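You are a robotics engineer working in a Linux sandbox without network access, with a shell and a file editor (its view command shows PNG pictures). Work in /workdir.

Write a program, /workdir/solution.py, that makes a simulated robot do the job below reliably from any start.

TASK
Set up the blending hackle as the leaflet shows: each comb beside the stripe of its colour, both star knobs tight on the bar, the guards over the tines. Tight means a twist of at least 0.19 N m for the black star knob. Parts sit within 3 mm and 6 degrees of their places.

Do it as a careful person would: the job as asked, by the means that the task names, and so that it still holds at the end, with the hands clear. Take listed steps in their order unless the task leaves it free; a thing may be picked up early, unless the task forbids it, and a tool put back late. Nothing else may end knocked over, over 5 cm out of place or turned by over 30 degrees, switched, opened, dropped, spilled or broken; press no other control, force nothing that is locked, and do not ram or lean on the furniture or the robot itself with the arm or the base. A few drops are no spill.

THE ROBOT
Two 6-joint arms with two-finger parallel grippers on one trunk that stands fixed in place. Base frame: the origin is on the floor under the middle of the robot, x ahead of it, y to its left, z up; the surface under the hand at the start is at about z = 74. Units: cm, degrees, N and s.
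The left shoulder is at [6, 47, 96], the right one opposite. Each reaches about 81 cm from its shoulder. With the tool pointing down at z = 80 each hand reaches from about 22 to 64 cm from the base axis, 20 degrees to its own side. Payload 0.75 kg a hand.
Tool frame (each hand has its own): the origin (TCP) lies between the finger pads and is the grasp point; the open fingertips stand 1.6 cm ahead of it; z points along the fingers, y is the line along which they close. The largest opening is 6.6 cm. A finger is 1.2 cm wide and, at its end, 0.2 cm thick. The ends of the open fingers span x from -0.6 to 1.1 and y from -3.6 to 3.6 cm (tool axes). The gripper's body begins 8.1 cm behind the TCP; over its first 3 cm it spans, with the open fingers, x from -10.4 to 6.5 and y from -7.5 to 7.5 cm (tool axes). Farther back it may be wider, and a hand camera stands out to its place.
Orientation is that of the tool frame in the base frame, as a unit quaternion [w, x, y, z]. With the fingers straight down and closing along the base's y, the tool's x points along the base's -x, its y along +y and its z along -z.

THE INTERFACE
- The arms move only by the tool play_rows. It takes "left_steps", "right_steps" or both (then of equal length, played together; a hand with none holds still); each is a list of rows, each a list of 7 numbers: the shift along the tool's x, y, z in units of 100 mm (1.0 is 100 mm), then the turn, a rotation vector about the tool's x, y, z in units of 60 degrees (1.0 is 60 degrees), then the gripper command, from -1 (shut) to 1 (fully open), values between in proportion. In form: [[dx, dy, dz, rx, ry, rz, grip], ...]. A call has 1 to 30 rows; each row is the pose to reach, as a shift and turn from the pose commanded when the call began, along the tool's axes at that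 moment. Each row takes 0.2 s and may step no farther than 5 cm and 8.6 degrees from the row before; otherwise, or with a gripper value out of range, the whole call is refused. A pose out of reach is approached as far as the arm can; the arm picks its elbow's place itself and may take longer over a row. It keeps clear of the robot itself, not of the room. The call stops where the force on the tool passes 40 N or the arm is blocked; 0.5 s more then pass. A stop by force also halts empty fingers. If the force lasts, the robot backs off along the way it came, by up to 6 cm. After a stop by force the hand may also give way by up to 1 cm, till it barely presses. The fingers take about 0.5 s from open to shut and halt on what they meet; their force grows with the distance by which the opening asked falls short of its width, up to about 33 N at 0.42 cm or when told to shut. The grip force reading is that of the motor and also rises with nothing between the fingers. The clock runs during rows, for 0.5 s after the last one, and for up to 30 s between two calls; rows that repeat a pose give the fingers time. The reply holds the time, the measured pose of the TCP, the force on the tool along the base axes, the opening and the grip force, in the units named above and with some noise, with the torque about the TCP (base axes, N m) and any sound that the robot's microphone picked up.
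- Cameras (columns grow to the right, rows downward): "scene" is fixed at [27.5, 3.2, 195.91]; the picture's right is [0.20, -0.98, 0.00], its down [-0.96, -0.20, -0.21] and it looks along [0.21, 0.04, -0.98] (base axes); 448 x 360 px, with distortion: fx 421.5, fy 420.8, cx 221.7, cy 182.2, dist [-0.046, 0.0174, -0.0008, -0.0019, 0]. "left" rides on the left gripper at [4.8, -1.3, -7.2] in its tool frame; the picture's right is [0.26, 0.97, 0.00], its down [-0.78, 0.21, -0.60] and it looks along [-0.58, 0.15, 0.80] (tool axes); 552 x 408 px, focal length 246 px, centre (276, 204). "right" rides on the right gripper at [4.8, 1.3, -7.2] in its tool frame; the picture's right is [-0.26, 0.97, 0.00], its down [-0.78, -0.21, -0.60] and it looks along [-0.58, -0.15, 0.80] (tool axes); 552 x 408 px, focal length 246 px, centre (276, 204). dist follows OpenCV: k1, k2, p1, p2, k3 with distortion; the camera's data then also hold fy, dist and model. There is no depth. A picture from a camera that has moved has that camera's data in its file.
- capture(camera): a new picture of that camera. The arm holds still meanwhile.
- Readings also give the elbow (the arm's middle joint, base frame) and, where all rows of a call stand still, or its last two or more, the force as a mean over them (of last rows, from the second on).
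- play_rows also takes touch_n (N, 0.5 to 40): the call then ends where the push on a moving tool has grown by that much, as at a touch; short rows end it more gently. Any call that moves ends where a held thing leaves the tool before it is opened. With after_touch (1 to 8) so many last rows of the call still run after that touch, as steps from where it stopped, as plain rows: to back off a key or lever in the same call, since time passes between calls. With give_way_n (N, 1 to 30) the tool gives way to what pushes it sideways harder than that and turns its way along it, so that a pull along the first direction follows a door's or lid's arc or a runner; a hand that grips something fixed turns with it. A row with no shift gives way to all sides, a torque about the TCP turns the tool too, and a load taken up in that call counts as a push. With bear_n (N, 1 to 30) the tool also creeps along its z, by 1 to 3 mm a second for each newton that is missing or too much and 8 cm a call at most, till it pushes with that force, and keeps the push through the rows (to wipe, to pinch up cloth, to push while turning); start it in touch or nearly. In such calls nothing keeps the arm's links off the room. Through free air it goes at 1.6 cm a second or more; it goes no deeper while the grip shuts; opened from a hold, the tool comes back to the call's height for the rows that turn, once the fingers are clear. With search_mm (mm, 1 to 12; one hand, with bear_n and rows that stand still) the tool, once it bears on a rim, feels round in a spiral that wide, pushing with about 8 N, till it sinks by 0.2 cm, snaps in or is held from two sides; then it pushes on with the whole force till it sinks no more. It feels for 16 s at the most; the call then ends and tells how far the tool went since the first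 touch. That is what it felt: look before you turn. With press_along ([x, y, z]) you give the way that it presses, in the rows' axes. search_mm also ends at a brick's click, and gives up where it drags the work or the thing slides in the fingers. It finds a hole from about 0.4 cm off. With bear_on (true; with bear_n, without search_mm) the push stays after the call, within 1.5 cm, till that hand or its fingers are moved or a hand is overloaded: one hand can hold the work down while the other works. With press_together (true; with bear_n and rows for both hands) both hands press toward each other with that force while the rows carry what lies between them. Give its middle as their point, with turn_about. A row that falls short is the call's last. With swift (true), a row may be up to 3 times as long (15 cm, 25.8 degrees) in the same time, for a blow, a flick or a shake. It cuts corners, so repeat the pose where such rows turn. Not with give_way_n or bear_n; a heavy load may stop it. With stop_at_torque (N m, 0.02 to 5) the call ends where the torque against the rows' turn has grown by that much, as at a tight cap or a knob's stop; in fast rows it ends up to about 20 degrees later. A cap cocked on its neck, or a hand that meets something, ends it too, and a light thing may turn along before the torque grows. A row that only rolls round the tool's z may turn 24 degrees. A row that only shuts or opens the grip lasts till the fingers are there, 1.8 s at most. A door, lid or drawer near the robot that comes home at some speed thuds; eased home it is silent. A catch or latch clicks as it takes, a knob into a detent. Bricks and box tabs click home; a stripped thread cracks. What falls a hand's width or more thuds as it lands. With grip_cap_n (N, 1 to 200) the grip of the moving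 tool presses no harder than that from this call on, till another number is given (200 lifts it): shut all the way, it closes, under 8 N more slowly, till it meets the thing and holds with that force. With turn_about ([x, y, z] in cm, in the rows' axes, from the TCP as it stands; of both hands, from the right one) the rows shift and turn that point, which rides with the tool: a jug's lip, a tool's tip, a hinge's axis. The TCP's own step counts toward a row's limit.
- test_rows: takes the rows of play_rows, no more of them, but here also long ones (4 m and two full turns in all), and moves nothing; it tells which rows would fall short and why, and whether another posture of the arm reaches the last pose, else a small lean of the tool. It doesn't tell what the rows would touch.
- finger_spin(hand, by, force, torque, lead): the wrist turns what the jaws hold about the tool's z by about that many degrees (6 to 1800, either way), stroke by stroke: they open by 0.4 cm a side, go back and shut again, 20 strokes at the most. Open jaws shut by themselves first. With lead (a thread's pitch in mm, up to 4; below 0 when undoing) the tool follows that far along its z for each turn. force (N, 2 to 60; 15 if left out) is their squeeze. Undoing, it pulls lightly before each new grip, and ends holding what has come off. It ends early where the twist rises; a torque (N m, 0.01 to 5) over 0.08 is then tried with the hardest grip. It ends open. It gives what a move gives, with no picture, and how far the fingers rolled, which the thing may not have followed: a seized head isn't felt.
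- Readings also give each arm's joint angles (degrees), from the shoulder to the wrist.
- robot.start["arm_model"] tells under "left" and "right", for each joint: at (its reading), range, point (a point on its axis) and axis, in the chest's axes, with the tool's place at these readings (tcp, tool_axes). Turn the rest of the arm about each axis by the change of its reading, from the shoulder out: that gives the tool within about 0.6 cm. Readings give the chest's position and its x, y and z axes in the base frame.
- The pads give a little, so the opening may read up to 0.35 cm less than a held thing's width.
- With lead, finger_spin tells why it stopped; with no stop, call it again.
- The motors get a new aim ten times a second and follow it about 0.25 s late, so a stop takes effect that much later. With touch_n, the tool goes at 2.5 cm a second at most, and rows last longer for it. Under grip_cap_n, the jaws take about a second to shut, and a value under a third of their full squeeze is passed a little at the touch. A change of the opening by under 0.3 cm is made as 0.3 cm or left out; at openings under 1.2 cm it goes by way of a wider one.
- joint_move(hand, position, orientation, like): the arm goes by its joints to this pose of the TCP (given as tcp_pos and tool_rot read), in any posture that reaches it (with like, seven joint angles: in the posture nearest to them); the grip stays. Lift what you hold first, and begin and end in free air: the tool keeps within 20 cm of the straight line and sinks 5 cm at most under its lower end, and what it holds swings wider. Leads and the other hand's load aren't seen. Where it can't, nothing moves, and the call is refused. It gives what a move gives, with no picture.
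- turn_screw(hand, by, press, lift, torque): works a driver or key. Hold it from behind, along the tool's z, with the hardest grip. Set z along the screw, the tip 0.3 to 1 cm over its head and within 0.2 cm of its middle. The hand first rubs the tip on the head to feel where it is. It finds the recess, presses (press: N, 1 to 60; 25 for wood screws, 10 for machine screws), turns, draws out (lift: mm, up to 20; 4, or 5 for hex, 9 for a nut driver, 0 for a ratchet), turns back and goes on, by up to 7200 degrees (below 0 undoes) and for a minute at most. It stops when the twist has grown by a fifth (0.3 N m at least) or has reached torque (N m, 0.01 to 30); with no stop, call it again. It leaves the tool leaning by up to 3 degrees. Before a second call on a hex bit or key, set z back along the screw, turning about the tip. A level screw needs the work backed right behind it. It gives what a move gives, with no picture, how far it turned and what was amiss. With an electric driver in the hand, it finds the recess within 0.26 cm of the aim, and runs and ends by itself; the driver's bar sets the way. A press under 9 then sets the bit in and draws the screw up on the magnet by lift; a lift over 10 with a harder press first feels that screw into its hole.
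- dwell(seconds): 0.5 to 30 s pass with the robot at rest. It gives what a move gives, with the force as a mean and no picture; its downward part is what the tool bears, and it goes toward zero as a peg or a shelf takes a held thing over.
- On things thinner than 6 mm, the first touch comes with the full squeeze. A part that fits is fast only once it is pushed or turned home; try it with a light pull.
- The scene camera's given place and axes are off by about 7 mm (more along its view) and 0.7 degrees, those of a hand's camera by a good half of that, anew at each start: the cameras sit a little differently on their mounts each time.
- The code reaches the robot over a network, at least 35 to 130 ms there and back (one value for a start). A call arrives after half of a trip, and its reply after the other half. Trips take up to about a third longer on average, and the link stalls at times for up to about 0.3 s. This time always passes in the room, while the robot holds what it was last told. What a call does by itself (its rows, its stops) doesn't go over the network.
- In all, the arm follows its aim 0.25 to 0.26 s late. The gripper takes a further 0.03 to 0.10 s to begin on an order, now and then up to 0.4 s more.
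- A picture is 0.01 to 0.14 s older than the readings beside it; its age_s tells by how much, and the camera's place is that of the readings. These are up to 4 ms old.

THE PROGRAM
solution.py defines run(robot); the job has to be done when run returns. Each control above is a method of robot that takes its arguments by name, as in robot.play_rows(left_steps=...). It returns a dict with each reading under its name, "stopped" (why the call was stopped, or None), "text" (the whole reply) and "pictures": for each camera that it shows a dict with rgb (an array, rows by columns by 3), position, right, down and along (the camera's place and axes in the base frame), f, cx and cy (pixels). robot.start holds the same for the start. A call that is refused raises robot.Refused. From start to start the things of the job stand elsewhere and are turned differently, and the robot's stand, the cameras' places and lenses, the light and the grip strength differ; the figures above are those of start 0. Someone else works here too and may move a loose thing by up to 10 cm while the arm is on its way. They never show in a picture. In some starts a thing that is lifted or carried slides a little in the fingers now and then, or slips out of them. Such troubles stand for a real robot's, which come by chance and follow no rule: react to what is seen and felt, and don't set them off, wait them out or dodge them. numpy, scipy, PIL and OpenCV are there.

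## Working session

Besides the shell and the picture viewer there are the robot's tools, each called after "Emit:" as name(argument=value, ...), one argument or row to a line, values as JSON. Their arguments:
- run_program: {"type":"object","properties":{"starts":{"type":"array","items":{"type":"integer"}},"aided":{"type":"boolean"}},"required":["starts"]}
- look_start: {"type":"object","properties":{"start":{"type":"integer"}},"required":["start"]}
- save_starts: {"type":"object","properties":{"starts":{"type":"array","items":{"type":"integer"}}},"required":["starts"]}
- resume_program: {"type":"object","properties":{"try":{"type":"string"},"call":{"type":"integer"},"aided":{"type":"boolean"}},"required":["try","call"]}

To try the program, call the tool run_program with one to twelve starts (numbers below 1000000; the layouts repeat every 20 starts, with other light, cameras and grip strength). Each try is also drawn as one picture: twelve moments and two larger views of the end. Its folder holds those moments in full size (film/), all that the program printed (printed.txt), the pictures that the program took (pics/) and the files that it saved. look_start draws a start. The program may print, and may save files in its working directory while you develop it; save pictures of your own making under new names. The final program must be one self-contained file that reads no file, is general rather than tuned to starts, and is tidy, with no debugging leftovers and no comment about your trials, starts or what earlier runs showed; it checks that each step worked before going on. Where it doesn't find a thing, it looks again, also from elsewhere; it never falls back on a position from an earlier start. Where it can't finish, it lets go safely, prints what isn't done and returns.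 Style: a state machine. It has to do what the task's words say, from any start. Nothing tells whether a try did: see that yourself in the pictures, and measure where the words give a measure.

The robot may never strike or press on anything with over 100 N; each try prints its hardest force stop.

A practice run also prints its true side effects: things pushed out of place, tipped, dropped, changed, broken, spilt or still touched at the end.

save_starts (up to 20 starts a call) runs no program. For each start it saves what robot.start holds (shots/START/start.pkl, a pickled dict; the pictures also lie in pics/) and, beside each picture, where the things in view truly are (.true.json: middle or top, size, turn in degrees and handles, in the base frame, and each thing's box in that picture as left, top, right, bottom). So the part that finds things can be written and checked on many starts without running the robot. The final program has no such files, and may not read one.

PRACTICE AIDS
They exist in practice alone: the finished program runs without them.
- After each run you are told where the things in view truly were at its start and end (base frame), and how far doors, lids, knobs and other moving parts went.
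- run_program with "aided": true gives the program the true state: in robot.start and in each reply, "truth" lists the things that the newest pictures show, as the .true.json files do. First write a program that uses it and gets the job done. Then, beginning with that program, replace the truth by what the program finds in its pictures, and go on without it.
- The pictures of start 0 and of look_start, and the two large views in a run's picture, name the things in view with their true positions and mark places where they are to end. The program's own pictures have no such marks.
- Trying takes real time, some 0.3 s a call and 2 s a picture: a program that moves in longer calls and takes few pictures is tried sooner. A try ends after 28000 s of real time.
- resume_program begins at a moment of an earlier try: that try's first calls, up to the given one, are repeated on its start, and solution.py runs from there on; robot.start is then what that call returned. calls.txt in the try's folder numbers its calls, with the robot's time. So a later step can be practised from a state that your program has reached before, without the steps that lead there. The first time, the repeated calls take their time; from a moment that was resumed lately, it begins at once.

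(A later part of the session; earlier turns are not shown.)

```bash
cd /workdir && cat src/70_hands.py
```

```text
# ------------------------------------------------------------------ handling the parts

RETREAT = 4.5  # a hand looks at a part from this far before its grasp
TRIALS = np.r_[np.zeros((3, 2)), ring(0.1, 0, 4)[:, :2], ring(0.18, 0, 4, 45)[:, :2]]  # offsets from a seat, in turn
# How a part may have slid in the fingers: the share of its edges under which that is tried, its drops, its swings.
SLIDES = [(0.93, (0, 0.4, 0.8, 1.3), (0,)), (0.93, (0, 0.4, 0.8, 1.3), (6, -6, 14, -14)), (0.75, (-0.5, -1), (0,))]


def lean_of(tool):
    return np.degrees(np.arctan2(-tool[2, 0], -tool[2, 2]))


def excess_lean(tool):
    return lean_of(tool) - np.clip(lean_of(tool), *LEANS)


class Hands(Room):
    """Moves the hands among the things; takes parts, carries them, fits them and sets them down."""

    def holders(self):
        return [arm for arm in self.arms if arm.part]

    def nearest_arm(self, pose):
        return min(self.arms, key=lambda arm: arm.distance(pose[:3, 3]))

    @staticmethod
    def lowest(arm, pose):
        """The height of the lowest point of the hand at this pose, with what it holds."""
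        shapes = [*finger_screens(pose, arm.opening), (pose, [PALM])]
        if arm.part:
            shapes.append((pose @ arm.hold, arm.part.kind.bodies))
        return min(apply(place, body.corners)[:, 2].min() for place, bodies in shapes for body in bodies)

    def raised(self, arm, pose):
        for _ in range(2):
            pose = arm.nearest(shift(z=max(0, SAFE - self.lowest(arm, pose))) @ pose)
        return pose

    def travel(self, goals):
        """Leads the hands to their goals, high over all things. Two hands with one part go straight."""
        paths = {}
        for arm, goal in goals.items():
            ends = [arm.solve(self.raised(arm, pose)) for pose in (arm.pose, goal)]
            way = np.linspace(*ends, 2 if len(self.holders()) == 2 else 8)
            paths[arm] = arm.route([*(self.raised(arm, arm.pose_at(angles)) for angles in way), goal],
                                   2.5 if arm.part else 3.5)
        drive(paths)

    @staticmethod
    def rise(arms, height):
        drive({arm: arm.route([arm.nearest(shift(z=height) @ arm.pose)], 1.2) for arm in arms})

    def park(self, *arms):
        away = [arm for arm in arms if apart(arm.pose, lookout(arm, 0)) > 2]
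        if away:
            self.travel({arm: lookout(arm, 0) for arm in away})

    def other(self, arm):
        return self.right if arm is self.left else self.left

    def make_way(self, arm):
        self.park(self.other(arm))

    def clearance(self, pose, opening, obstacles):
        """How far the hand keeps from the obstacles and from the wall at the table's right end."""
        shapes = [*finger_screens(pose, opening), (pose, [PALM, WRIST])]
        return min(min(body.distance(apply(inverse(place), obstacles)).min(),
                       apply(place, body.corners)[:, 1].min() - self.wall + 1)
                   for place, bodies in shapes for body in bodies)

    def strain(self, arm, wanted, opening, obstacles, tipping=20.0):
        """How ill a tool pose suits the arm among the obstacles. The hand may be tipped so far to reach it."""
        pose = arm.nearest(wanted)
        angles, tipped = arm.solve(pose), np.linalg.norm(difference(wanted, pose)[3:])
        pitch, spin = angles[4:]
        if not in_range(angles) or tipped > tipping or abs(spin) > 150:
            return np.inf
        gap = min(self.clearance(shift(z=z) @ pose, opening, obstacles) for z in (0, 1.5, 3))
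        strain = (tipped / 8 + abs(spin) / 90 + abs(spin - arm.angles[5]) / 300 + max(22 - pitch, 0) / 8
                  + 6 * max(0.7 - gap, 0))
        return strain if strain < 12 else np.inf

    def easiest(self, arm, poses, opening, but=(), tipping=20.0, burdens=0.0):
        """The number of the tool pose that suits best, or None."""
        obstacles = self.obstacles(but)
        costs = np.add([self.strain(arm, pose, opening, obstacles, tipping) for pose in poses], burdens)
        return int(costs.argmin()) if np.isfinite(costs).any() else None

    def grasp_for(self, arm, part, grasps):
        """The best of the grasps. Early ones are liked, and so is staying as it is by a hand before the part.

        A toppled part has its own grasps, of which those are best that let it be stood up."""
        burdens = 0.4 * (np.arange(len(grasps)) // len(part.kind.turns))
        if part.kind.falls and toppled(part.pose):
            grasps = part.kind.righting_grasps(part.pose)
            burdens = np.array([(lean_of(grasp) ** 2 + lean_of(part.pose @ grasp) ** 2) / 2000
                                + abs(excess_lean(grasp)) / 8 for grasp in grasps])
        poses = [part.pose @ grasp for grasp in grasps]
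        if np.linalg.norm(arm.tips - part.pose[:3, 3]) < 2 * RETREAT:
            burdens = burdens + np.array([np.linalg.norm(difference(arm.pose, pose)[3:]) / 25 for pose in poses])
        best = self.easiest(arm, poses, part.kind.opening, [part], burdens=burdens)
        return None if best is None else grasps[best]

    def grasps_towards(self, arm, part, wish):
        """Grasps that can take the part, with about the lean that the hand needs to reach the wish, or None."""
        kind, leans = part.kind, range(8, 41, 4)
        needed = next((lean for lean in leans if any(arm.reaches(wish @ grasp) for grasp in kind.grasps(lean))), 40)
        for lean in sorted(leans, key=lambda lean: abs(lean - needed - 3)):
            if self.grasp_for(arm, part, kind.grasps(lean)) is not None:
                return kind.grasps(lean)
        return None

    def sight(self, arm, part):
        """The pose of a loose part as the hand before it sees it."""
        view, kind = arm.view(), part.kind
        screens = self.screens([part])
        fit = kind.fit(view, part.pose, WIDEST, screens)
        if fit.share < 0.7:
            view.hide(screens)
            guesses = kind.search([view], part.pose[:2, 3] - 11, part.pose[:2, 3] + 11)[:3]
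            fit = max([fit, *(kind.fit(view, guess, WIDE) for guess in guesses)], key=Fit.worth)
        fit = kind.reconsider(view, fit, part.pose, screens)
        if fit.share < kind.sure_near or fit.count < 15:
            raise Trouble(f"the {kind.name} is not where it was")
        if fit.kind is not kind:
            part.kind, part.pose = fit.kind, fit.pose
            raise Rethink(f"the {kind.name} lies otherwise than it seemed")
        turned = difference(part.pose, fit.pose)[5]
        return fit.pose @ turn(z=wrap(turned, kind.symmetry) - turned)

    def take(self, part, choices):
        """Takes a loose part; choices tells for each hand that is to hold it the grasps to choose from."""
        kind, seen = part.kind, None
        for _ in range(4):
            grasps = {arm: self.grasp_for(arm, part, options) for arm, options in choices.items()}
            if any(grasp is None for grasp in grasps.values()):
                raise (Rethink if seen else Trouble)(f"the fingers can't get at the {kind.name}")
            hovers = {arm: arm.nearest(part.pose @ grasp @ shift(z=-RETREAT)) for arm, grasp in grasps.items()}
            if seen and all(within(arm.pose, hover, 2, 25) for arm, hover in hovers.items()):
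                break
            for arm in choices:
                arm.opening = max(kind.opening, 4.0)
            self.travel(hovers)
            seen = {arm: self.sight(arm, part) for arm in choices}
            before, part.pose = part.pose, next(iter(seen.values()))
            if abs(tilt_of(before) - tilt_of(part.pose)) > 16:
                raise Rethink(f"the {kind.name} lies otherwise than it seemed")
        else:
            raise Trouble(f"the {kind.name} does not stay in one place")
        grip(choices, kind.opening)
        goals = {arm: shift(z=max(0, TABLE - 0.1 - self.lowest(arm, seen[arm] @ grasp))) @ seen[arm] @ grasp
                 for arm, grasp in grasps.items()}
        across = next(iter(goals.values()))[:3, 1]
        upward = np.cross(across, np.cross([0, 0, 1], across))
        self.move_over(goals, [shift(*3 * upward), shift()], 1.2)
        if any(arm.tips[2] > (goal @ TIPS)[2, 3] + 0.2 for arm, goal in goals.items()):
            landed = {arm: arm.pose for arm in choices if arm.reply[arm.name + "_contact_force"][2] > 18}
            self.move_over(goals | landed, [shift()], 0.4, free=not landed)
        grip(choices, 0)
        if not all(kind.fills(arm.width) for arm in choices):
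            raise Trouble(f"the fingers did not get the {kind.name}")
        self.loose.remove(part)
        for arm in choices:
            arm.part = part
            arm.hold = arm.taken = kind.squared(inverse(arm.pose) @ seen[arm])
        self.rise(choices, 3)
        for arm in choices:
            self.see_held(arm, arm.view())

    def lookalikes(self, part):
        """The bodies against which a comb shows no edge: the other combs and the stripe of its colour."""
        kind = part.kind
        if kind.colour not in STRIPES:
            return []
        return [(self.block, [STRIPES[kind.colour]])] + [(pose, kind.bodies[:2]) for pose, other in self.things([part])
                                                         if other is kind]

    def see_held(self, arm, view):
        """Measures how the part lies in the fingers: much as it was taken, unless it has clearly slid or swung."""
        kind, held = arm.part.kind, arm.pose @ arm.hold
        screens = [*self.screens([arm.part, BLOCK]), view.veil(self.lookalikes(arm.part))]
        fit = max((fit_pose([view], kind.model, held, kind.play, reaches, screens, arm.pose @ arm.taken)
                   for reaches in (WIDE[-3:], WIDE)), key=Fit.worth)
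        for doubt, drops, angles in SLIDES:
            if fit.share < doubt:
                guesses = [shift(z=-drop) @ arm.pose @ TIPS @ turn(y=angle) @ inverse(TIPS) @ arm.hold
                           for drop in drops for angle in angles]
                guesses += [held @ variant for variant in kind.variants[1:3]]
                sigma = np.multiply(kind.play, [2, 1, 1, 1, 1, 1])
                slid = best_fit([view], kind.model, guesses, sigma, WIDE[1:], screens, 1)
                if slid.worth() > 1.25 * fit.worth() and slid.share > 0.72:
                    fit, arm.taken = slid, inverse(arm.pose) @ slid.pose
        if not kind.fills(arm.width) or fit.share < 0.5 and kind.tint(view, held) < -0.2:
            raise Trouble(f"the {kind.name} is not seen in the fingers")
        if fit.share > 0.5:
            arm.hold = inverse(arm.pose) @ fit.pose

    def let_go(self):
        """Opens the hands that hold a part, lifts them off it and gives the part, which counts as loose."""
        arms = self.holders()
        part = arms[0].part
        part.pose = arms[0].pose @ arms[0].hold
        grip(arms, part.kind.release)
        self.loose.append(part)
        for arm in arms:
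            arm.part = None
        self.rise(arms, 3.5)
        return part

    def meeting(self, giver, offsets):
        """The pose of the held part, in the air between the arms, in which both hands are most at ease.

        Its x points to the other arm, whose hand is to have the offsets as its poses in the part's frame."""
        def ease(pose):
            tools = [(giver, pose @ inverse(giver.hold) @ shift(z=-back)) for back in (0, RETREAT)]
            tools += [(self.other(giver), pose @ offset) for offset in offsets]
            spare = min(np.minimum(angles - JOINT_LOW, JOINT_HIGH - angles).min()
                        for angles in (arm.solve(tool) for arm, tool in tools))
            rear = max(apply(tool, np.r_[PALM.corners, WRIST.corners])[:, 0].max() for _, tool in tools)
            off_block = min(abs(apply(inverse(self.block), pose[:3, 3])[1]), 10)
            return min(spare, 15) + off_block if spare > 3 and rear < self.front + WORK_DEPTH + 5 else -np.inf

        way = np.sign(offsets[0][1, 2])
        choices = itertools.product((0, 4, 8), (0, 6, -6, 12, -12), (0, 25, -25), (45, 32, 58))
        best = max((flat(self.block[0, 3] + x, y, SAFE + 5, swing - 90 * giver.side) @ turn(x=-way * roll)
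                    for x, y, swing, roll in choices), key=ease)
        if not np.isfinite(ease(best)):
            raise Trouble("the hands can't meet")
        return best

    def roll_over(self, giver):
        """Has the other hand take a held guard from the side, which is a quarter turn towards upright for it.

        Gives that hand. Which side of a guard on its side is the top only shows once a hand is before it."""
        taker, part = self.other(giver), giver.part
        ends = turn(z=180 * (apply(inverse(giver.hold), TIPS[:3, 3])[0] > 0))
        giver.hold, giver.taken = giver.hold @ ends, giver.taken @ ends
        form = GUARD if part.kind is SIDEWAYS else SIDEWAYS
        grasp, away = form.grasps(BAR_LEAN, -GUARD_GRIP)[1], shift(z=-2 * RETREAT)
        for angle in (90, -90):
            quarter = part.kind.rolled(angle, form)
            self.make_way(giver)
            self.travel({giver: self.meeting(giver, [quarter @ grasp, quarter @ grasp @ away]) @ inverse(giver.hold)})
            self.see_held(giver, giver.view())
            pose, taker.opening = giver.pose @ giver.hold @ quarter, OPEN
            self.travel({taker: pose @ grasp @ away})
            taker.go(pose @ grasp @ shift(z=-RETREAT), speed=1.5)
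            view, screens = taker.view(), [*finger_screens(giver.pose, giver.width), (giver.pose, [PALM])]
            fit = fit_pose([view], form.model, pose, [0.3, 0.5, 0.5, 3, 3, 3], WIDEST, screens)
            if fit.share > 0.6 and not form.slot_shows(view, fit.pose, screens):
                taker.go(fit.pose @ grasp, speed=1.0)
                grip([taker], 0)
                if form.fills(taker.width):
                    break
                grip([taker], OPEN)
            taker.go(taker.pose @ away, speed=1.5)
        else:
            self.park(taker)
            raise Trouble(f"the {taker.name} hand does not get the {part.kind.name}")
        taker.hold = taker.taken = form.squared(inverse(taker.pose) @ fit.pose)
        giver.part, taker.part, part.kind, part.pose = None, part, form, fit.pose
        grip([giver], OPEN)
        giver.go(giver.nearest(giver.pose @ shift(z=-RETREAT)), speed=1.5)
        self.park(giver)
        self.see_held(taker, taker.view())
        return taker

    def put_down(self, wish):
        """Stands the held part on free ground near the wish, as upright as the hand's lean allows."""
        def standing(arm, spot):
            tool = spot @ inverse(arm.hold)
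            tool = tool @ TIPS @ turn(y=excess_lean(tool)) @ inverse(TIPS)
            return shift(z=TABLE - kind.bottom(tool @ arm.hold)) @ tool

        arms = self.holders()
        kind = arms[0].part.kind
        obstacles, least, best = self.obstacles(), np.inf, None
        for cost, spot in self.free_spots(kind, wish):
            for way in (spot @ turn(z=angle) for angle in kind.turns if cost + 2 < least):
                if all(arm.reaches(standing(arm, way)) for arm in arms):
                    total = cost + 3 * self.strain(arms[0], standing(arms[0], way), kind.opening, obstacles)
                    if total < least:
                        least, best = total, way
        if best is None:
            raise Trouble(f"there is no room for the {kind.name}")
        self.set_down(lambda arm: standing(arm, best))

    def set_down(self, goal):
        """Carries the held part to where it rests on the ground; goal gives each hand's pose there."""
        arms = self.holders()
        self.travel({arm: arm.nearest(shift(z=1.5) @ goal(arm)) for arm in arms})
        for arm in arms:
            self.see_held(arm, arm.view())
        drive({arm: arm.route([arm.nearest(shift(z=-0.15) @ goal(arm))], 0.6) for arm in arms}, free=False)
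        self.let_go()

    def see_seat(self, view, seat):
        """The seat as the view has it, or as it is reckoned while known things hide the block."""
        edges = apply(self.block, block_model(apply(inverse(self.block), view.eye))[:, :3])
        block = self.see_block(view) if view.shows(edges, self.screens([BLOCK])).sum() >= 18 else self.block
        if block is None:
            raise Trouble("the block is not where it was")
        return block @ seat

    @staticmethod
    def foot(arm):
        """The fingertips or, if they hold a part, the point of its underside under them; in the tool's frame."""
        if not arm.part:
            return TIPS[:3, 3]
        return apply(arm.hold, [*apply(inverse(arm.hold), TIPS[:3, 3])[:2], -arm.part.kind.height])

    def aim(self, seat):
        """Looks with each holding hand, and gives the pose that it would have with the part seated.

        A part in two hands pivots in their fingers, so there each hand keeps its lean and minds its own end,
        and what they disagree on lengthwise is shared."""
        goals, arms = {}, self.holders()
        for arm in arms:
            view = arm.view()
            self.see_held(arm, view)
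            place, foot = self.see_seat(view, seat), self.foot(arm)
            goal = place @ inverse(arm.hold if len(arms) == 1 else arm.taken)
            goals[arm] = shift(*apply(place @ inverse(arm.hold), foot) - apply(goal, foot)) @ goal
        misses = {arm: self.miss(arm, goal) @ place[:3, 0] for arm, goal in goals.items()}
        shared = np.mean(list(misses.values()))
        return {arm: shift(*(misses[arm] - shared) * place[:3, 0]) @ goal for arm, goal in goals.items()}

    def miss(self, arm, goal):
        return apply(arm.pose, self.foot(arm)) - apply(goal, self.foot(arm))

    def centre(self, goals):
        """Brings the hands right over their goals with the wrists alone, whose joints stick the least.

        Gives the goals straight under the poses that the hands then have."""
        for _ in range(5):
            steps = {arm: (-self.miss(arm, goal) * [1, 1, 0], difference(arm.pose, goal)[5])
                     for arm, goal in goals.items()}
            if all(np.linalg.norm(offset) < 0.045 and abs(spin) < 0.5 for offset, spin in steps.values()):
                break
            drive({arm: arm.route([arm.swung(self.foot(arm), offset) @ turn(z=spin)])
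                   for arm, (offset, spin) in steps.items()})
        return {arm: shift(z=-self.miss(arm, goal)[2]) @ arm.pose for arm, goal in goals.items()}

    def hover(self, seat, height):
        """Brings the held part to this height over its seat, by looking and moving in turn. Gives the hands' goals."""
        for _ in range(5):
            goals = self.aim(seat)
            misses = np.array([self.miss(*goal) for goal in goals.items()])
            if np.linalg.norm(misses[:, :2], axis=1).max() < 0.12 and np.abs(misses[:, 2] - height).max() < 0.25:
                break
            self.move_over(goals, [shift(z=height)], 0.5)
        return goals

    @staticmethod
    def move_over(goals, offsets, speed, **options):
        drive({arm: arm.route([arm.nearest(offset @ goal) for offset in offsets], speed)
               for arm, goal in goals.items()}, **options)

    def approach(self, seat, rim, berth=0.0):
        """Carries the held part to just over the rim that it has to pass. High up it keeps a berth lengthwise."""
        aside = shift(*berth * (self.block @ seat)[:3, 0])
        self.travel({arm: self.raised(arm, aside @ self.block @ seat @ inverse(arm.hold)) for arm in self.holders()})
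        goals = self.aim(seat)
        height = max(min(self.miss(*goal)[2] for goal in goals.items()) - 1, rim + 1)
        self.move_over(goals, [aside @ shift(z=height), aside @ shift(z=(height + rim + 1) / 2), shift(z=rim + 1)], 1.5)

    def lower(self, seat, rim, rest=0.0, snug=True, feel=False):
        """Lowers the held part into its seat, from over the rim that it has to pass, to where it comes to rest.

        A snug part is centred first and taken past the rim by a step of its own.
        With feel, a hand that is left on the rim again feels round for the way in."""
        def sinks(targets, depth):
            self.move_over(targets, [shift(z=depth)], 0.4, free=False)
            limit = max(min((rim + rest) / 2, rest + 0.45), depth + 0.35)
            for arm, goal in goals.items():
                if feel and attempt > 1 and self.miss(arm, goal)[2] > limit:
                    arm.feel()
                    grip(goals, 0)
            return all(self.miss(arm, goal)[2] < limit for arm, goal in goals.items())

        for attempt, (x, y) in enumerate(TRIALS):
            goals = self.hover(seat @ shift(x, y), rim + 0.3)
            if not snug or sinks(self.centre(goals), max(rim - 0.6, rest - 0.2)):
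                if snug and rim - 0.6 < rest - 0.2 or sinks(goals, rest - 0.2):
                    return
            self.move_over(goals, [shift(z=rim + 0.9)], 0.6)
        raise Trouble(f"the {self.holders()[0].part.kind.name} does not go into its place")

    def vantage(self, arm, kind, place, screens, views):
        """A pose, high over all things and unlike those of the views, that shows a seat well from aslant."""
        foot, scores = apply(place, kind.middle), []
        for pose, merit in kind.vantages(place, arm):
            pose = self.raised(arm, pose)
            if arm.reaches(pose):
                view = arm.outlook(pose)
                points = apply(place, kind.seated_model(apply(inverse(place), view.eye))[:, :3])
                fresh = all(np.linalg.norm(view.eye - other.eye) > 6 for other in views)
                aslant = unit(view.eye - foot)[2] < 0.93
                scores.append((view.shows(points, screens).sum() * fresh * aslant * merit, pose))
        if not scores:
            raise Trouble(f"the {kind.name}'s place can't be looked at")
        return max(scores, key=lambda score: score[0])[1]

    def seated(self, kind, seat, views, arm=None, but=()):
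        """The pose on the block of a part that sits in the seat, or None.

        Views are taken as far as those at hand don't do, and added to them. A known part may be hidden."""
        arm, shares, pose = arm or self.nearest_arm(self.block @ seat), [], None
        known = self.sitter(kind, seat)
        screens = self.screens([BLOCK, known, *but])
        for number in range(len(views) + 3):
            if number == len(views):
                if len(shares) >= 2 and np.mean(shares) < 0.6:
                    break
                self.make_way(arm)
                arm.opening = OPEN
                self.travel({arm: self.vantage(arm, kind, self.block @ seat, screens, views)})
                views.append(arm.view())
                views[-1].block = self.see_seat(views[-1], np.eye(4))
            view = views[number]
            fit = kind.fit_seated(view, view.block @ seat, screens)
            if fit.expected >= 25 and unit(view.eye - apply(fit.pose, kind.middle))[2] < 0.95:
                pose, shares = inverse(view.block) @ fit.pose, [*shares, fit.share]
                if fit.share > 0.75:
                    return pose
        if len(shares) >= 2 and np.mean(shares) > 0.66:
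            return pose
        return known.pose if known and np.mean(shares or [1]) > kind.sure_still else None
```

```bash
cd /workdir && cat src/90_job.py
```

```text
# ------------------------------------------------------------------ the job

FIRM = (0.3, 0.23)  # N m, over the twist that a knob is to have: at first, and for fingers that slip before that
FIRM_STROKES = 3  # so many strokes have to meet it
KNOB_RIM, KNOB_REST = STUD_TOP - BAR_HEIGHT, 0.6  # over its seat: on top of the stud, and on the thread's start
TURNING_DEPTH = 0.87  # the fingers turn a knob by its lobes, and keep well off the bar
NEAR_SEAT = 0.22  # a knob that is seen no higher over its seat may be on the bar
GUARD_RIM, GUARD_REST = GUARD_HEIGHT - GUARD_ROOF, 0.4  # over its seat: on top of the tines, and nearly down on them
GUARD_GRASPS = [(GUARD_GRIP, lean) for lean in (LEAN, 6, 20, 0, 30)] + [(2.5, lean) for lean in (20, 27, 34)]
SHALLOW_DEPTH = 0.85  # the fingers take a guard on its side in a tray from above the tray's rim and ribs
LIGHT_DEPTH = 1.1  # the fingers move a hanging guard by its top, and so keep off the other one
GUARD_SHIFT, GUARD_ROLL = 0.2, 3.5  # a guard that is farther off lengthwise, or rolled more, is adjusted
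EASY_REACH = 57.0  # this far from its shoulder a hand still reaches the table upright
SETBACKS, MOST_PULLS, MOST_TRIES, MOST_STEPS = 20, 30, 16, 250


class State(enum.Enum):
    CALIBRATE, SURVEY, CHOOSE, STAGE, TOW, COMB, BAR, KNOB, TIGHTEN, GUARD, ADJUST = range(11)
    INSPECT, RECOVER, FINISH, END = range(11, 15)


STEPS = {BLUE_COMB: State.COMB, RED_COMB: State.COMB, BAR: State.BAR, KNOB: State.KNOB, GUARD: State.GUARD}


class Job(Hands):
    """The state machine. Each state has a method of its name, which checks its work and gives the next state."""

    def __init__(self, robot):
        super().__init__(robot)
        self.robot = robot
        self.kind = None  # of the part that is next by the leaflet
        self.slack = []  # the knobs that are on their studs and not tight yet
        self.towed_to = None
        self.pulls = self.low_strokes = self.firm_strokes = self.setbacks = 0

    def run(self):
        state = State.CALIBRATE
        for count in itertools.count():
            state = self.step(state if count < MOST_STEPS else State.FINISH)
            if state is State.END:
                break

    def step(self, state):
        try:
            return getattr(self, state.name.lower())()
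        except (Trouble, self.robot.Refused, ValueError, LookupError) as trouble:
            print(f"{state.name.lower()}: {trouble}")
            self.setbacks += 1
            if state is State.FINISH:
                return State.END
            if self.setbacks >= SETBACKS:
                return State.FINISH
            return State.CHOOSE if isinstance(trouble, Rethink) else State.RECOVER

    def calibrate(self):
        for arm in self.arms:
            if not arm.find_fingers(self.robot.start["pictures"][arm.name]):
                arm.go(lookout(arm, 0), straight=False)
                arm.find_fingers(self.robot.capture(camera=arm.name)["pictures"][arm.name])
        return State.SURVEY

    def survey(self):
        self.park(*self.arms)
        for arm in self.arms:
            arm.opening = OPEN
        views = self.look_round()
        if self.kind:
            self.review([self.kind])
            if self.empty_seats(BAR):
                self.review(list(SEATS)[:list(SEATS).index(self.kind)])
        self.take_stock(views)
        return State.CHOOSE

    def review(self, kinds):
        """Looks anew which seats of these kinds are taken."""
        views = []
        for kind in kinds:
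            for seat in SEATS[kind]:
                known = self.sitter(kind, seat)
                pose = self.seated(kind, seat, [] if kind is GUARD else views, but=self.loose)
                if known and pose is None:
                    self.unseat(known)
                    self.slack = [knob for knob in self.slack if knob is not known]
                elif known and kind is GUARD:
                    known.pose = pose
                elif pose is not None and not known:
                    self.fitted.append(Part(kind, seat if kind is KNOB else pose))
                    self.slack += self.fitted[-1:] * (kind is KNOB)

    def unseat(self, part):
        """Has a fitted part count as loose again, so that it is put on once more."""
        part.pose = self.block @ part.pose
        self.fitted.remove(part)
        self.loose.append(part)

    def askew(self, tries=MOST_TRIES):
        """The guards on the tines, tried less often than this, that are not well within their bounds."""
        return [part for part in self.fitted if part.kind is GUARD and part.tries < tries and (
            abs(part.pose[0, 3]) > GUARD_SHIFT or tilt_of(part.pose) > GUARD_ROLL)]

    def choose(self):
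        if self.askew():
            return State.ADJUST
        self.kind = KNOB if self.slack else next((kind for kind in SEATS if self.empty_seats(kind)), None)
        if self.kind is None:
            return State.INSPECT
        if self.parts(KNOB) and not self.knob_at_hand() and not self.slack and (self.kind is KNOB or self.setbacks < 2):
            return State.STAGE
        if self.towed_to is None or not within(self.block, self.towed_to, 4, 10):
            return State.TOW
        if self.slack:
            return State.TIGHTEN
        if not self.parts(self.kind):
            raise Trouble(f"no {self.kind.name} is to be seen")
        return STEPS[self.kind]

    # -- the block

    def tow(self):
        """One step towards having the block where both arms reach all of its places."""
        fault, pull = Tow(self).plan()
        for bar in self.parts(BAR):
            if self.pulls < MOST_PULLS and Tow(self, [bar]).plan()[0] < fault - 0.5:
                self.pulls += 1
                return self.pass_on(self.nearest_arm(bar.pose), bar, flat(self.front + 20, self.wall + 8, TABLE, 0))
        if pull is None or self.pulls >= MOST_PULLS:
            self.towed_to = self.block
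            return State.CHOOSE
        self.pulls += 1
        self.pull(*pull)
        return State.TOW

    def pull(self, side, end, heading, length):
        """Drags the block by a stud, with the fingers closing along the way."""
        arm, way = self.left if side > 0 else self.right, turn(z=heading)[:3, 0]
        handle = shift(end * STUD_X, 0, 1.25 + BAR_HEIGHT * (not self.empty_seats(BAR)))
        point = (self.block @ handle)[:3, 3]
        bearing = arm.bearing(point)
        facing = bearing + wrap(heading + 90 - bearing, 180)
        # A nearly straight arm feels its own friction as a large force, so the hand leans till the elbow is bent.
        most = 42 - 16 * abs(np.cos(np.radians(heading - bearing)))
        lean = next((lean for lean in range(0, 44, 2) if min(
            arm.solve(hand_pose(point + step, facing, lean, bearing))[2] for step in (0, length * way))
            > (55 if lean < most else 36)), 44)
        lift = 0.012 * lean * abs(np.cos(np.radians(heading - bearing)))

        def grasp(block):
            return hand_pose((block @ handle)[:3, 3] + [0, 0, lift], facing, lean, bearing) @ shift(z=0.85)

        self.make_way(arm)
        arm.opening = 4.0
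        self.travel({arm: arm.nearest(grasp(self.block) @ shift(z=-6))})
        before = self.block
        start = grasp(self.see_seat(arm.view(), np.eye(4)))
        if not within(before, self.block, 1.5, 4):
            return
        grip([arm], 2.2)
        arm.go(start @ shift(z=-2.5), start, speed=1.0)
        grip([arm], 0)
        force, origin, stops = np.zeros(3), arm.tips, 0
        for step in range(int(length / 2) + 6):
            gone = (arm.tips - origin) @ way
            if gone > length - 0.6 or arm.width < 0.3 or stops > 2:
                break
            goal = arm.nearest(shift(*way * min(gone + min(0.7 + 0.5 * step, 2), length)) @ start)
            stops += not arm.go(goal, speed=0.8, free=False, push=np.r_[force[:2], 7], may_stop=True)
            force = arm.push()
        arm.go(arm.pose, free=False)
        grip([arm], 2.4)
        self.block = shift(*(arm.tips - origin)[:2]) @ self.block
        self.calibration.add("block", self.block)
        arm.opening = 4.0
        arm.go(arm.nearest(arm.pose @ shift(z=-3)), speed=1.5)
        self.travel({arm: lookout(arm, 3)})
        self.see_seat(arm.view(), np.eye(4))

    # -- the parts

    def relay(self, kind):
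        """The place behind the block where the hands pass a part to each other."""
        along = self.block @ turn(z=0 if self.block[1, 0] > 0 else 180)
        return along @ shift(0, -RELAY, TABLE - BLOCK_TOP + kind.height)

    def pass_on(self, arm, part, wish):
        """Moves a part to free ground near the wish."""
        grasps = self.grasps_towards(arm, part, wish)
        if grasps is None:
            raise Trouble(f"the fingers can't get at the {part.kind.name}")
        self.make_way(arm)
        self.take(part, {arm: grasps})
        self.put_down(wish)
        return State.CHOOSE

    def knob_arm(self):
        """The hand that is to fit the next knob. Each serves the stud on its side, the left one first."""
        seats = self.empty_seats(KNOB)
        return self.left if len(seats) > 1 else self.nearest_arm(self.block @ seats[0])

    def knob_at_hand(self):
        arm, knob = self.knob_arm(), self.queue(KNOB)[0]
        return (arm.distance(knob.pose[:3, 3]) < EASY_REACH and arm.side * knob.pose[1, 3] > 22
                and not toppled(knob.pose) and self.grasp_for(arm, knob, KNOB.grasps(LEAN)) is not None)

    def stage(self):
        """One step towards having the next knob upright beside the hand that is to fit it.

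        That is done early, since the hands pass it to each other where the block and its tines will be."""
        arm, knob = self.knob_arm(), self.queue(KNOB)[0]
        beside = flat(self.front + 8, 52 * arm.side, TABLE + KNOB.height, 0)
        if self.grasps_towards(arm, knob, beside):
            return self.pass_on(arm, knob, beside)
        between = flat(self.front + 5, 0, TABLE + KNOB.height, 0) if self.towed_to is None else self.relay(KNOB)
        return self.pass_on(self.other(arm), knob, shift(y=2 * arm.side) @ between)

    def turned_for(self, arm, seat):
        """The seat, turned the way that suits the hand that holds its part."""
        ways = [seat @ turn(z=angle) for angle in arm.part.kind.turns]
        best = self.easiest(arm, [self.block @ way @ inverse(arm.hold) for way in ways], 0)
        if best is None:
            raise Trouble(f"the {arm.part.kind.name}'s place is out of reach")
        return ways[best]

    def confirm(self, arm, seat):
        """Lets go of the held part and looks whether it sits in its seat. Then it counts as fitted."""
        part = self.let_go()
        pose = self.seated(part.kind, seat, [], arm, [part])
        if pose is None:
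            raise Trouble(f"the {part.kind.name} does not sit in its place")
        self.loose.remove(part)
        self.fitted.append(part)
        part.pose = pose

    def queue(self, kind):
        """The loose parts of a kind in their turn: any that lies on the block, then the nearest to their hand."""
        arms = [self.knob_arm()] if kind is KNOB else self.arms
        return sorted(self.parts(kind),
                      key=lambda part: (not part.on_block(), min(arm.distance(part.pose[:3, 3]) for arm in arms)))

    def comb(self):
        """Fills the farthest empty pocket, with a comb that the hand can take at the lean that it needs there."""
        combs = self.queue(self.kind)
        arm = self.nearest_arm(combs[0].pose)
        seat = max(self.empty_seats(self.kind), key=lambda seat: arm.distance((self.block @ seat)[:3, 3]))
        lean = next((lean for lean in range(4, 44, 2) if any(
            arm.reaches(self.block @ seat @ shift(z=2.5) @ grasp) for grasp in self.kind.grasps(lean))), 44) + 2
        grasps = self.kind.grasps(lean)
        comb = next((comb for comb in combs if self.grasp_for(arm, comb, grasps) is not None), None)
        if comb is None:
            return self.pass_on(arm, combs[0], flat(47, 54 * arm.side, TABLE + self.kind.height, 0))
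        self.make_way(arm)
        self.take(comb, {arm: grasps})
        seat = self.turned_for(arm, seat)
        place = self.block @ seat
        self.approach(seat, POCKET_DEPTH, 0.5 * np.sign((arm.shoulder - place[:3, 3]) @ place[:3, 0]))
        self.lower(seat, POCKET_DEPTH, snug=False)
        self.confirm(arm, seat)
        return State.CHOOSE

    def bar(self):
        bar = self.queue(BAR)[0]
        bar.pose = bar.pose @ turn(z=0 if bar.pose[1, 0] > 0 else 180)
        choices = {self.right: BAR.grasps(BAR_LEAN, -BAR_GRIP)[:1], self.left: BAR.grasps(BAR_LEAN, -BAR_GRIP)[1:]}
        if any(self.easiest(arm, [bar.pose @ grasp], BAR.opening, [bar], 1) is None
               for arm, (grasp,) in choices.items()):
            return self.pass_on(self.nearest_arm(bar.pose), bar, self.relay(BAR))
        self.take(bar, choices)
        seat = SEATS[BAR][0] @ turn(z=0 if self.block[1, 0] > 0 else 180)
        self.approach(seat, STUD_TOP)
        self.lower(seat, STUD_TOP, feel=True)
        self.confirm(self.right, seat)
        return State.CHOOSE

    def knob(self):
        arm, knob = self.knob_arm(), self.queue(KNOB)[0]
        seat = max(self.empty_seats(KNOB), key=lambda seat: arm.side * (self.block @ seat)[1, 3])
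        self.make_way(arm)
        self.take(knob, {arm: KNOB.grasps(LEAN)})
        held = seat @ turn(z=180 * (seat[0, 3] > 0) + yaw_of(KNOB.grasps(LEAN)[0] @ arm.hold))
        self.approach(held, KNOB_RIM)
        self.lower(held, KNOB_RIM, KNOB_REST, feel=True)
        self.stroke(arm, arm.pose @ arm.hold @ turn(z=-STROKE) @ inverse(arm.hold), KNOB_REST)
        self.slack.append(knob)
        self.fitted.append(knob)
        knob.pose, arm.part = seat @ shift(z=KNOB_REST), None
        return State.TIGHTEN

    def stroke(self, arm, goal, height):
        """Turns the knob in the fingers, and counts the stroke if the wrist met a firm twist with the knob on the bar.

        While it is high on its thread they press it down, lest it be lifted off. Only a slow stroke feels the twist."""
        low, firm = height < NEAR_SEAT, float(np.interp(self.low_strokes, (11, 16), FIRM))
        arm.go(goal, speed=1.2 if low else 3.5, free=False, push=np.array([0, 0, -4.0 * (height > 0.3)]),
               may_stop=True, stop_at_torque=firm)
        if low:
            self.low_strokes += 1
            self.firm_strokes += "torque" in (arm.reply["stopped"] or "") or arm.twist() > firm

    def tighten(self):
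        """Turns a knob down its stud, stroke by stroke, till the wrist feels the twist that it is to have."""
        knob = self.slack[0]
        seat = flat(*knob.pose[:2, 3], SEATS[KNOB][0][2, 3], 180 * (knob.pose[0, 3] > 0))
        place, height = self.block @ seat, knob.pose[2, 3] - seat[2, 3]
        arm = self.nearest_arm(place)

        def grasp(angle):
            return arm.nearest(place @ shift(z=height) @ turn(z=angle) @ KNOB.grasps(LEAN, depth=TURNING_DEPTH)[0])

        if arm.opening > 0:
            self.make_way(arm)
            arm.opening = KNOB.opening
            self.travel({arm: arm.nearest(shift(z=3) @ grasp(0))})
            place = self.see_seat(arm.view(), seat)
            arm.go(grasp(0), speed=1.0)
        for _ in range(50):
            grip([arm], KNOB.width + 0.9)
            arm.go(grasp(STROKE))
            view = arm.view()
            place = self.see_seat(view, seat)
            fit = KNOB.fit_seated(view, place @ shift(z=height), self.screens([knob]))
            if fit.share < 0.45:
                raise Trouble("the knob is not on its stud")
            height = difference(place, fit.pose)[2]
            knob.pose = seat @ shift(z=height)
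            for _ in range(3):
                if not within(arm.pose, grasp(STROKE), 0.3, 5):
                    arm.go(grasp(STROKE))
            grip([arm], 0)
            self.stroke(arm, grasp(-STROKE), height)
            if self.firm_strokes >= FIRM_STROKES or not KNOB.fills(arm.width):
                break
        held = KNOB.fills(arm.width)
        grip([arm], KNOB.width + 0.9 if held else 0)
        if held:
            arm.go(grasp(0))
        self.rise([arm], 3)
        grip([arm], KNOB.opening)
        if self.firm_strokes < FIRM_STROKES:
            raise Rethink("the knob is not tight yet")
        self.slack.remove(knob)
        self.low_strokes = self.firm_strokes = 0
        return State.CHOOSE

    def guard(self):
        """Covers the farther row of tines first, with the nearer guard unless the other may lie on it.

        A guard that has fallen is turned upright on the way."""
        guards = self.queue(GUARD)
        guard = guards[0] if guards[0].pose[2, 3] > guards[-1].pose[2, 3] - 0.6 else guards[-1]
        arm = self.nearest_arm(guard.pose)
        seat = max(self.empty_seats(GUARD), key=lambda seat: (self.block @ seat)[0, 3])
        depth = SHALLOW_DEPTH if guard.kind is SIDEWAYS and self.in_tray(guard.pose) else None
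        roll = np.degrees(np.arcsin(guard.pose[2, 1]))
        options = [[shift(z=-0.8) @ turn(x=-np.sign(roll) * back) @ shift(z=0.8) @ grasp
                    for grasp in guard.kind.grasps(lean, -x, depth)]
                   for x, lean in GUARD_GRASPS for back in np.arange(0, abs(roll) + 4, 12)]
        grasps = [grasp for pair in options for grasp in pair if pair is options[0] or any(
            arm.reaches(self.block @ seat @ shift(z=3) @ way) for way in pair)]
        if self.grasp_for(arm, guard, grasps) is None:
            return self.pass_on(arm, guard, shift(y=10 * arm.side) @ self.relay(guard.kind))
        self.make_way(arm)
        self.take(guard, {arm: grasps})
        while guard.kind is not GUARD:
            arm = self.roll_over(arm)
        seat = self.turned_for(arm, seat)
        self.approach(seat, GUARD_RIM)
        self.lower(seat, GUARD_RIM, GUARD_REST)
        self.centre(self.aim(seat))
        self.confirm(arm, seat)
        return State.CHOOSE

    def adjust(self):
        """Brings a guard that hangs off the middle of its tines nearer to it: first lengthwise, then across."""
        guard = self.askew()[0]
        guard.tries += 1
        seat = min(SEATS[GUARD], key=lambda seat: apart(seat, guard.pose))
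        arm, screens = self.nearest_arm(self.block @ seat), self.screens([guard, BLOCK])
        hanging = GUARD.facing(self.block @ guard.pose, arm)
        way = 0 if abs(guard.pose[0, 3]) > GUARD_SHIFT else int(np.sign(hanging[2, 1]))
        grasps = [shift(y=0.2 * way) @ GUARD.grasps(lean, depth=LIGHT_DEPTH)[0] for lean in range(12, 44, 3)]
        farthest = GUARD.plumb(hanging) @ shift(1, 0, 3)
        grasp = next((grasp for grasp in grasps if arm.reaches(farthest @ grasp)), grasps[-1])
        self.make_way(arm)
        arm.opening = min(GUARD_WIDTH + 1 + 2 * GUARD_WEIGHT * abs(hanging[2, 1]), GUARD.opening + 0.2)
        self.travel({arm: shift(z=1.6) @ GUARD.plumb(hanging) @ grasp})
        hanging = GUARD.follow(arm.view(), hanging, screens)
        self.move_over(self.centre({arm: GUARD.plumb(hanging) @ grasp}), [shift()], 0.4)
        if way:
            self.push_across(arm, hanging, way, guard.leads[way], screens)
        else:
            grip([arm], 0)
            arm.go(shift(z=0.2) @ shift(*-guard.pose[0, 3] * self.block[:3, 0]) @ arm.pose, speed=0.3, free=False)
            grip([arm], GUARD.opening)
        self.rise([arm], 2.5)
        pose = self.seated(GUARD, seat, [], arm)
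        if pose is None:
            raise Trouble("the guard does not sit in its place")
        guard.pose = pose
        if way:
            guard.leads[way] += 0.5 * way * GUARD.facing(self.block @ pose, arm)[2, 1] * (GUARD_WEIGHT - GUARD_ROOF)
        return State.CHOOSE

    @staticmethod
    def push_across(arm, hanging, way, lead, screens):
        """Pushes a guard to where it hangs level: the hand stands beyond that and shuts part way, so one finger pushes.

        The fingers are finer than the arm's joints. These settle once they have moved, so that is done first."""
        wide = arm.opening
        grip([arm], wide - 0.4)
        grip([arm], wide)
        plumb = GUARD.plumb(GUARD.follow(arm.view(), hanging, screens))
        beyond = way * apply(inverse(plumb), arm.tips)[1] - lead
        grip([arm], np.clip(GUARD_WIDTH + 2 * beyond, GUARD_WIDTH, wide - 0.3))
        grip([arm], wide)

    # -- the end

    def inspect(self):
        """Looks over all seats once more. A guard that has come off or hangs askew is put on again."""
        self.kind = GUARD
        self.review([kind for kind in SEATS if kind is not BAR])
        lacking = [kind for kind in SEATS if self.empty_seats(kind)]
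        if lacking:
            return State.SURVEY if lacking == [GUARD] else State.FINISH
        return State.ADJUST if self.askew() else State.FINISH

    def recover(self):
        """Puts back what is held and gets the hands clear, so that the table can be looked over anew."""
        for holder in self.holders()[:1]:
            part = holder.part
            with contextlib.suppress(Trouble):
                if not any(part.kind.fills(arm.width) for arm in self.holders()):
                    self.let_go()
                elif part.on_block():
                    self.put_down(flat(self.front + 10, 35 * holder.side, TABLE + part.kind.height, yaw_of(part.pose)))
                else:
                    self.set_down(lambda arm: part.pose @ inverse(arm.hold))
        if self.holders():
            self.let_go()
        for arm in self.arms:
            if arm.opening == 0:
                grip([arm], arm.width + 1.4)
        return State.SURVEY

    def finish(self):
        self.recover()
        self.park(*self.arms)
        left = [f"{len(self.empty_seats(kind))} x {kind.name} not fitted" for kind in SEATS if self.empty_seats(kind)]
        left += ["a knob is not tight"] * bool(self.slack) + ["a guard hangs askew"] * bool(self.askew(np.inf))
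        print("Not done: " + ", ".join(left) if left else "The hackle is set up.")
        return State.END


def run(robot):
    Job(robot).run()
```

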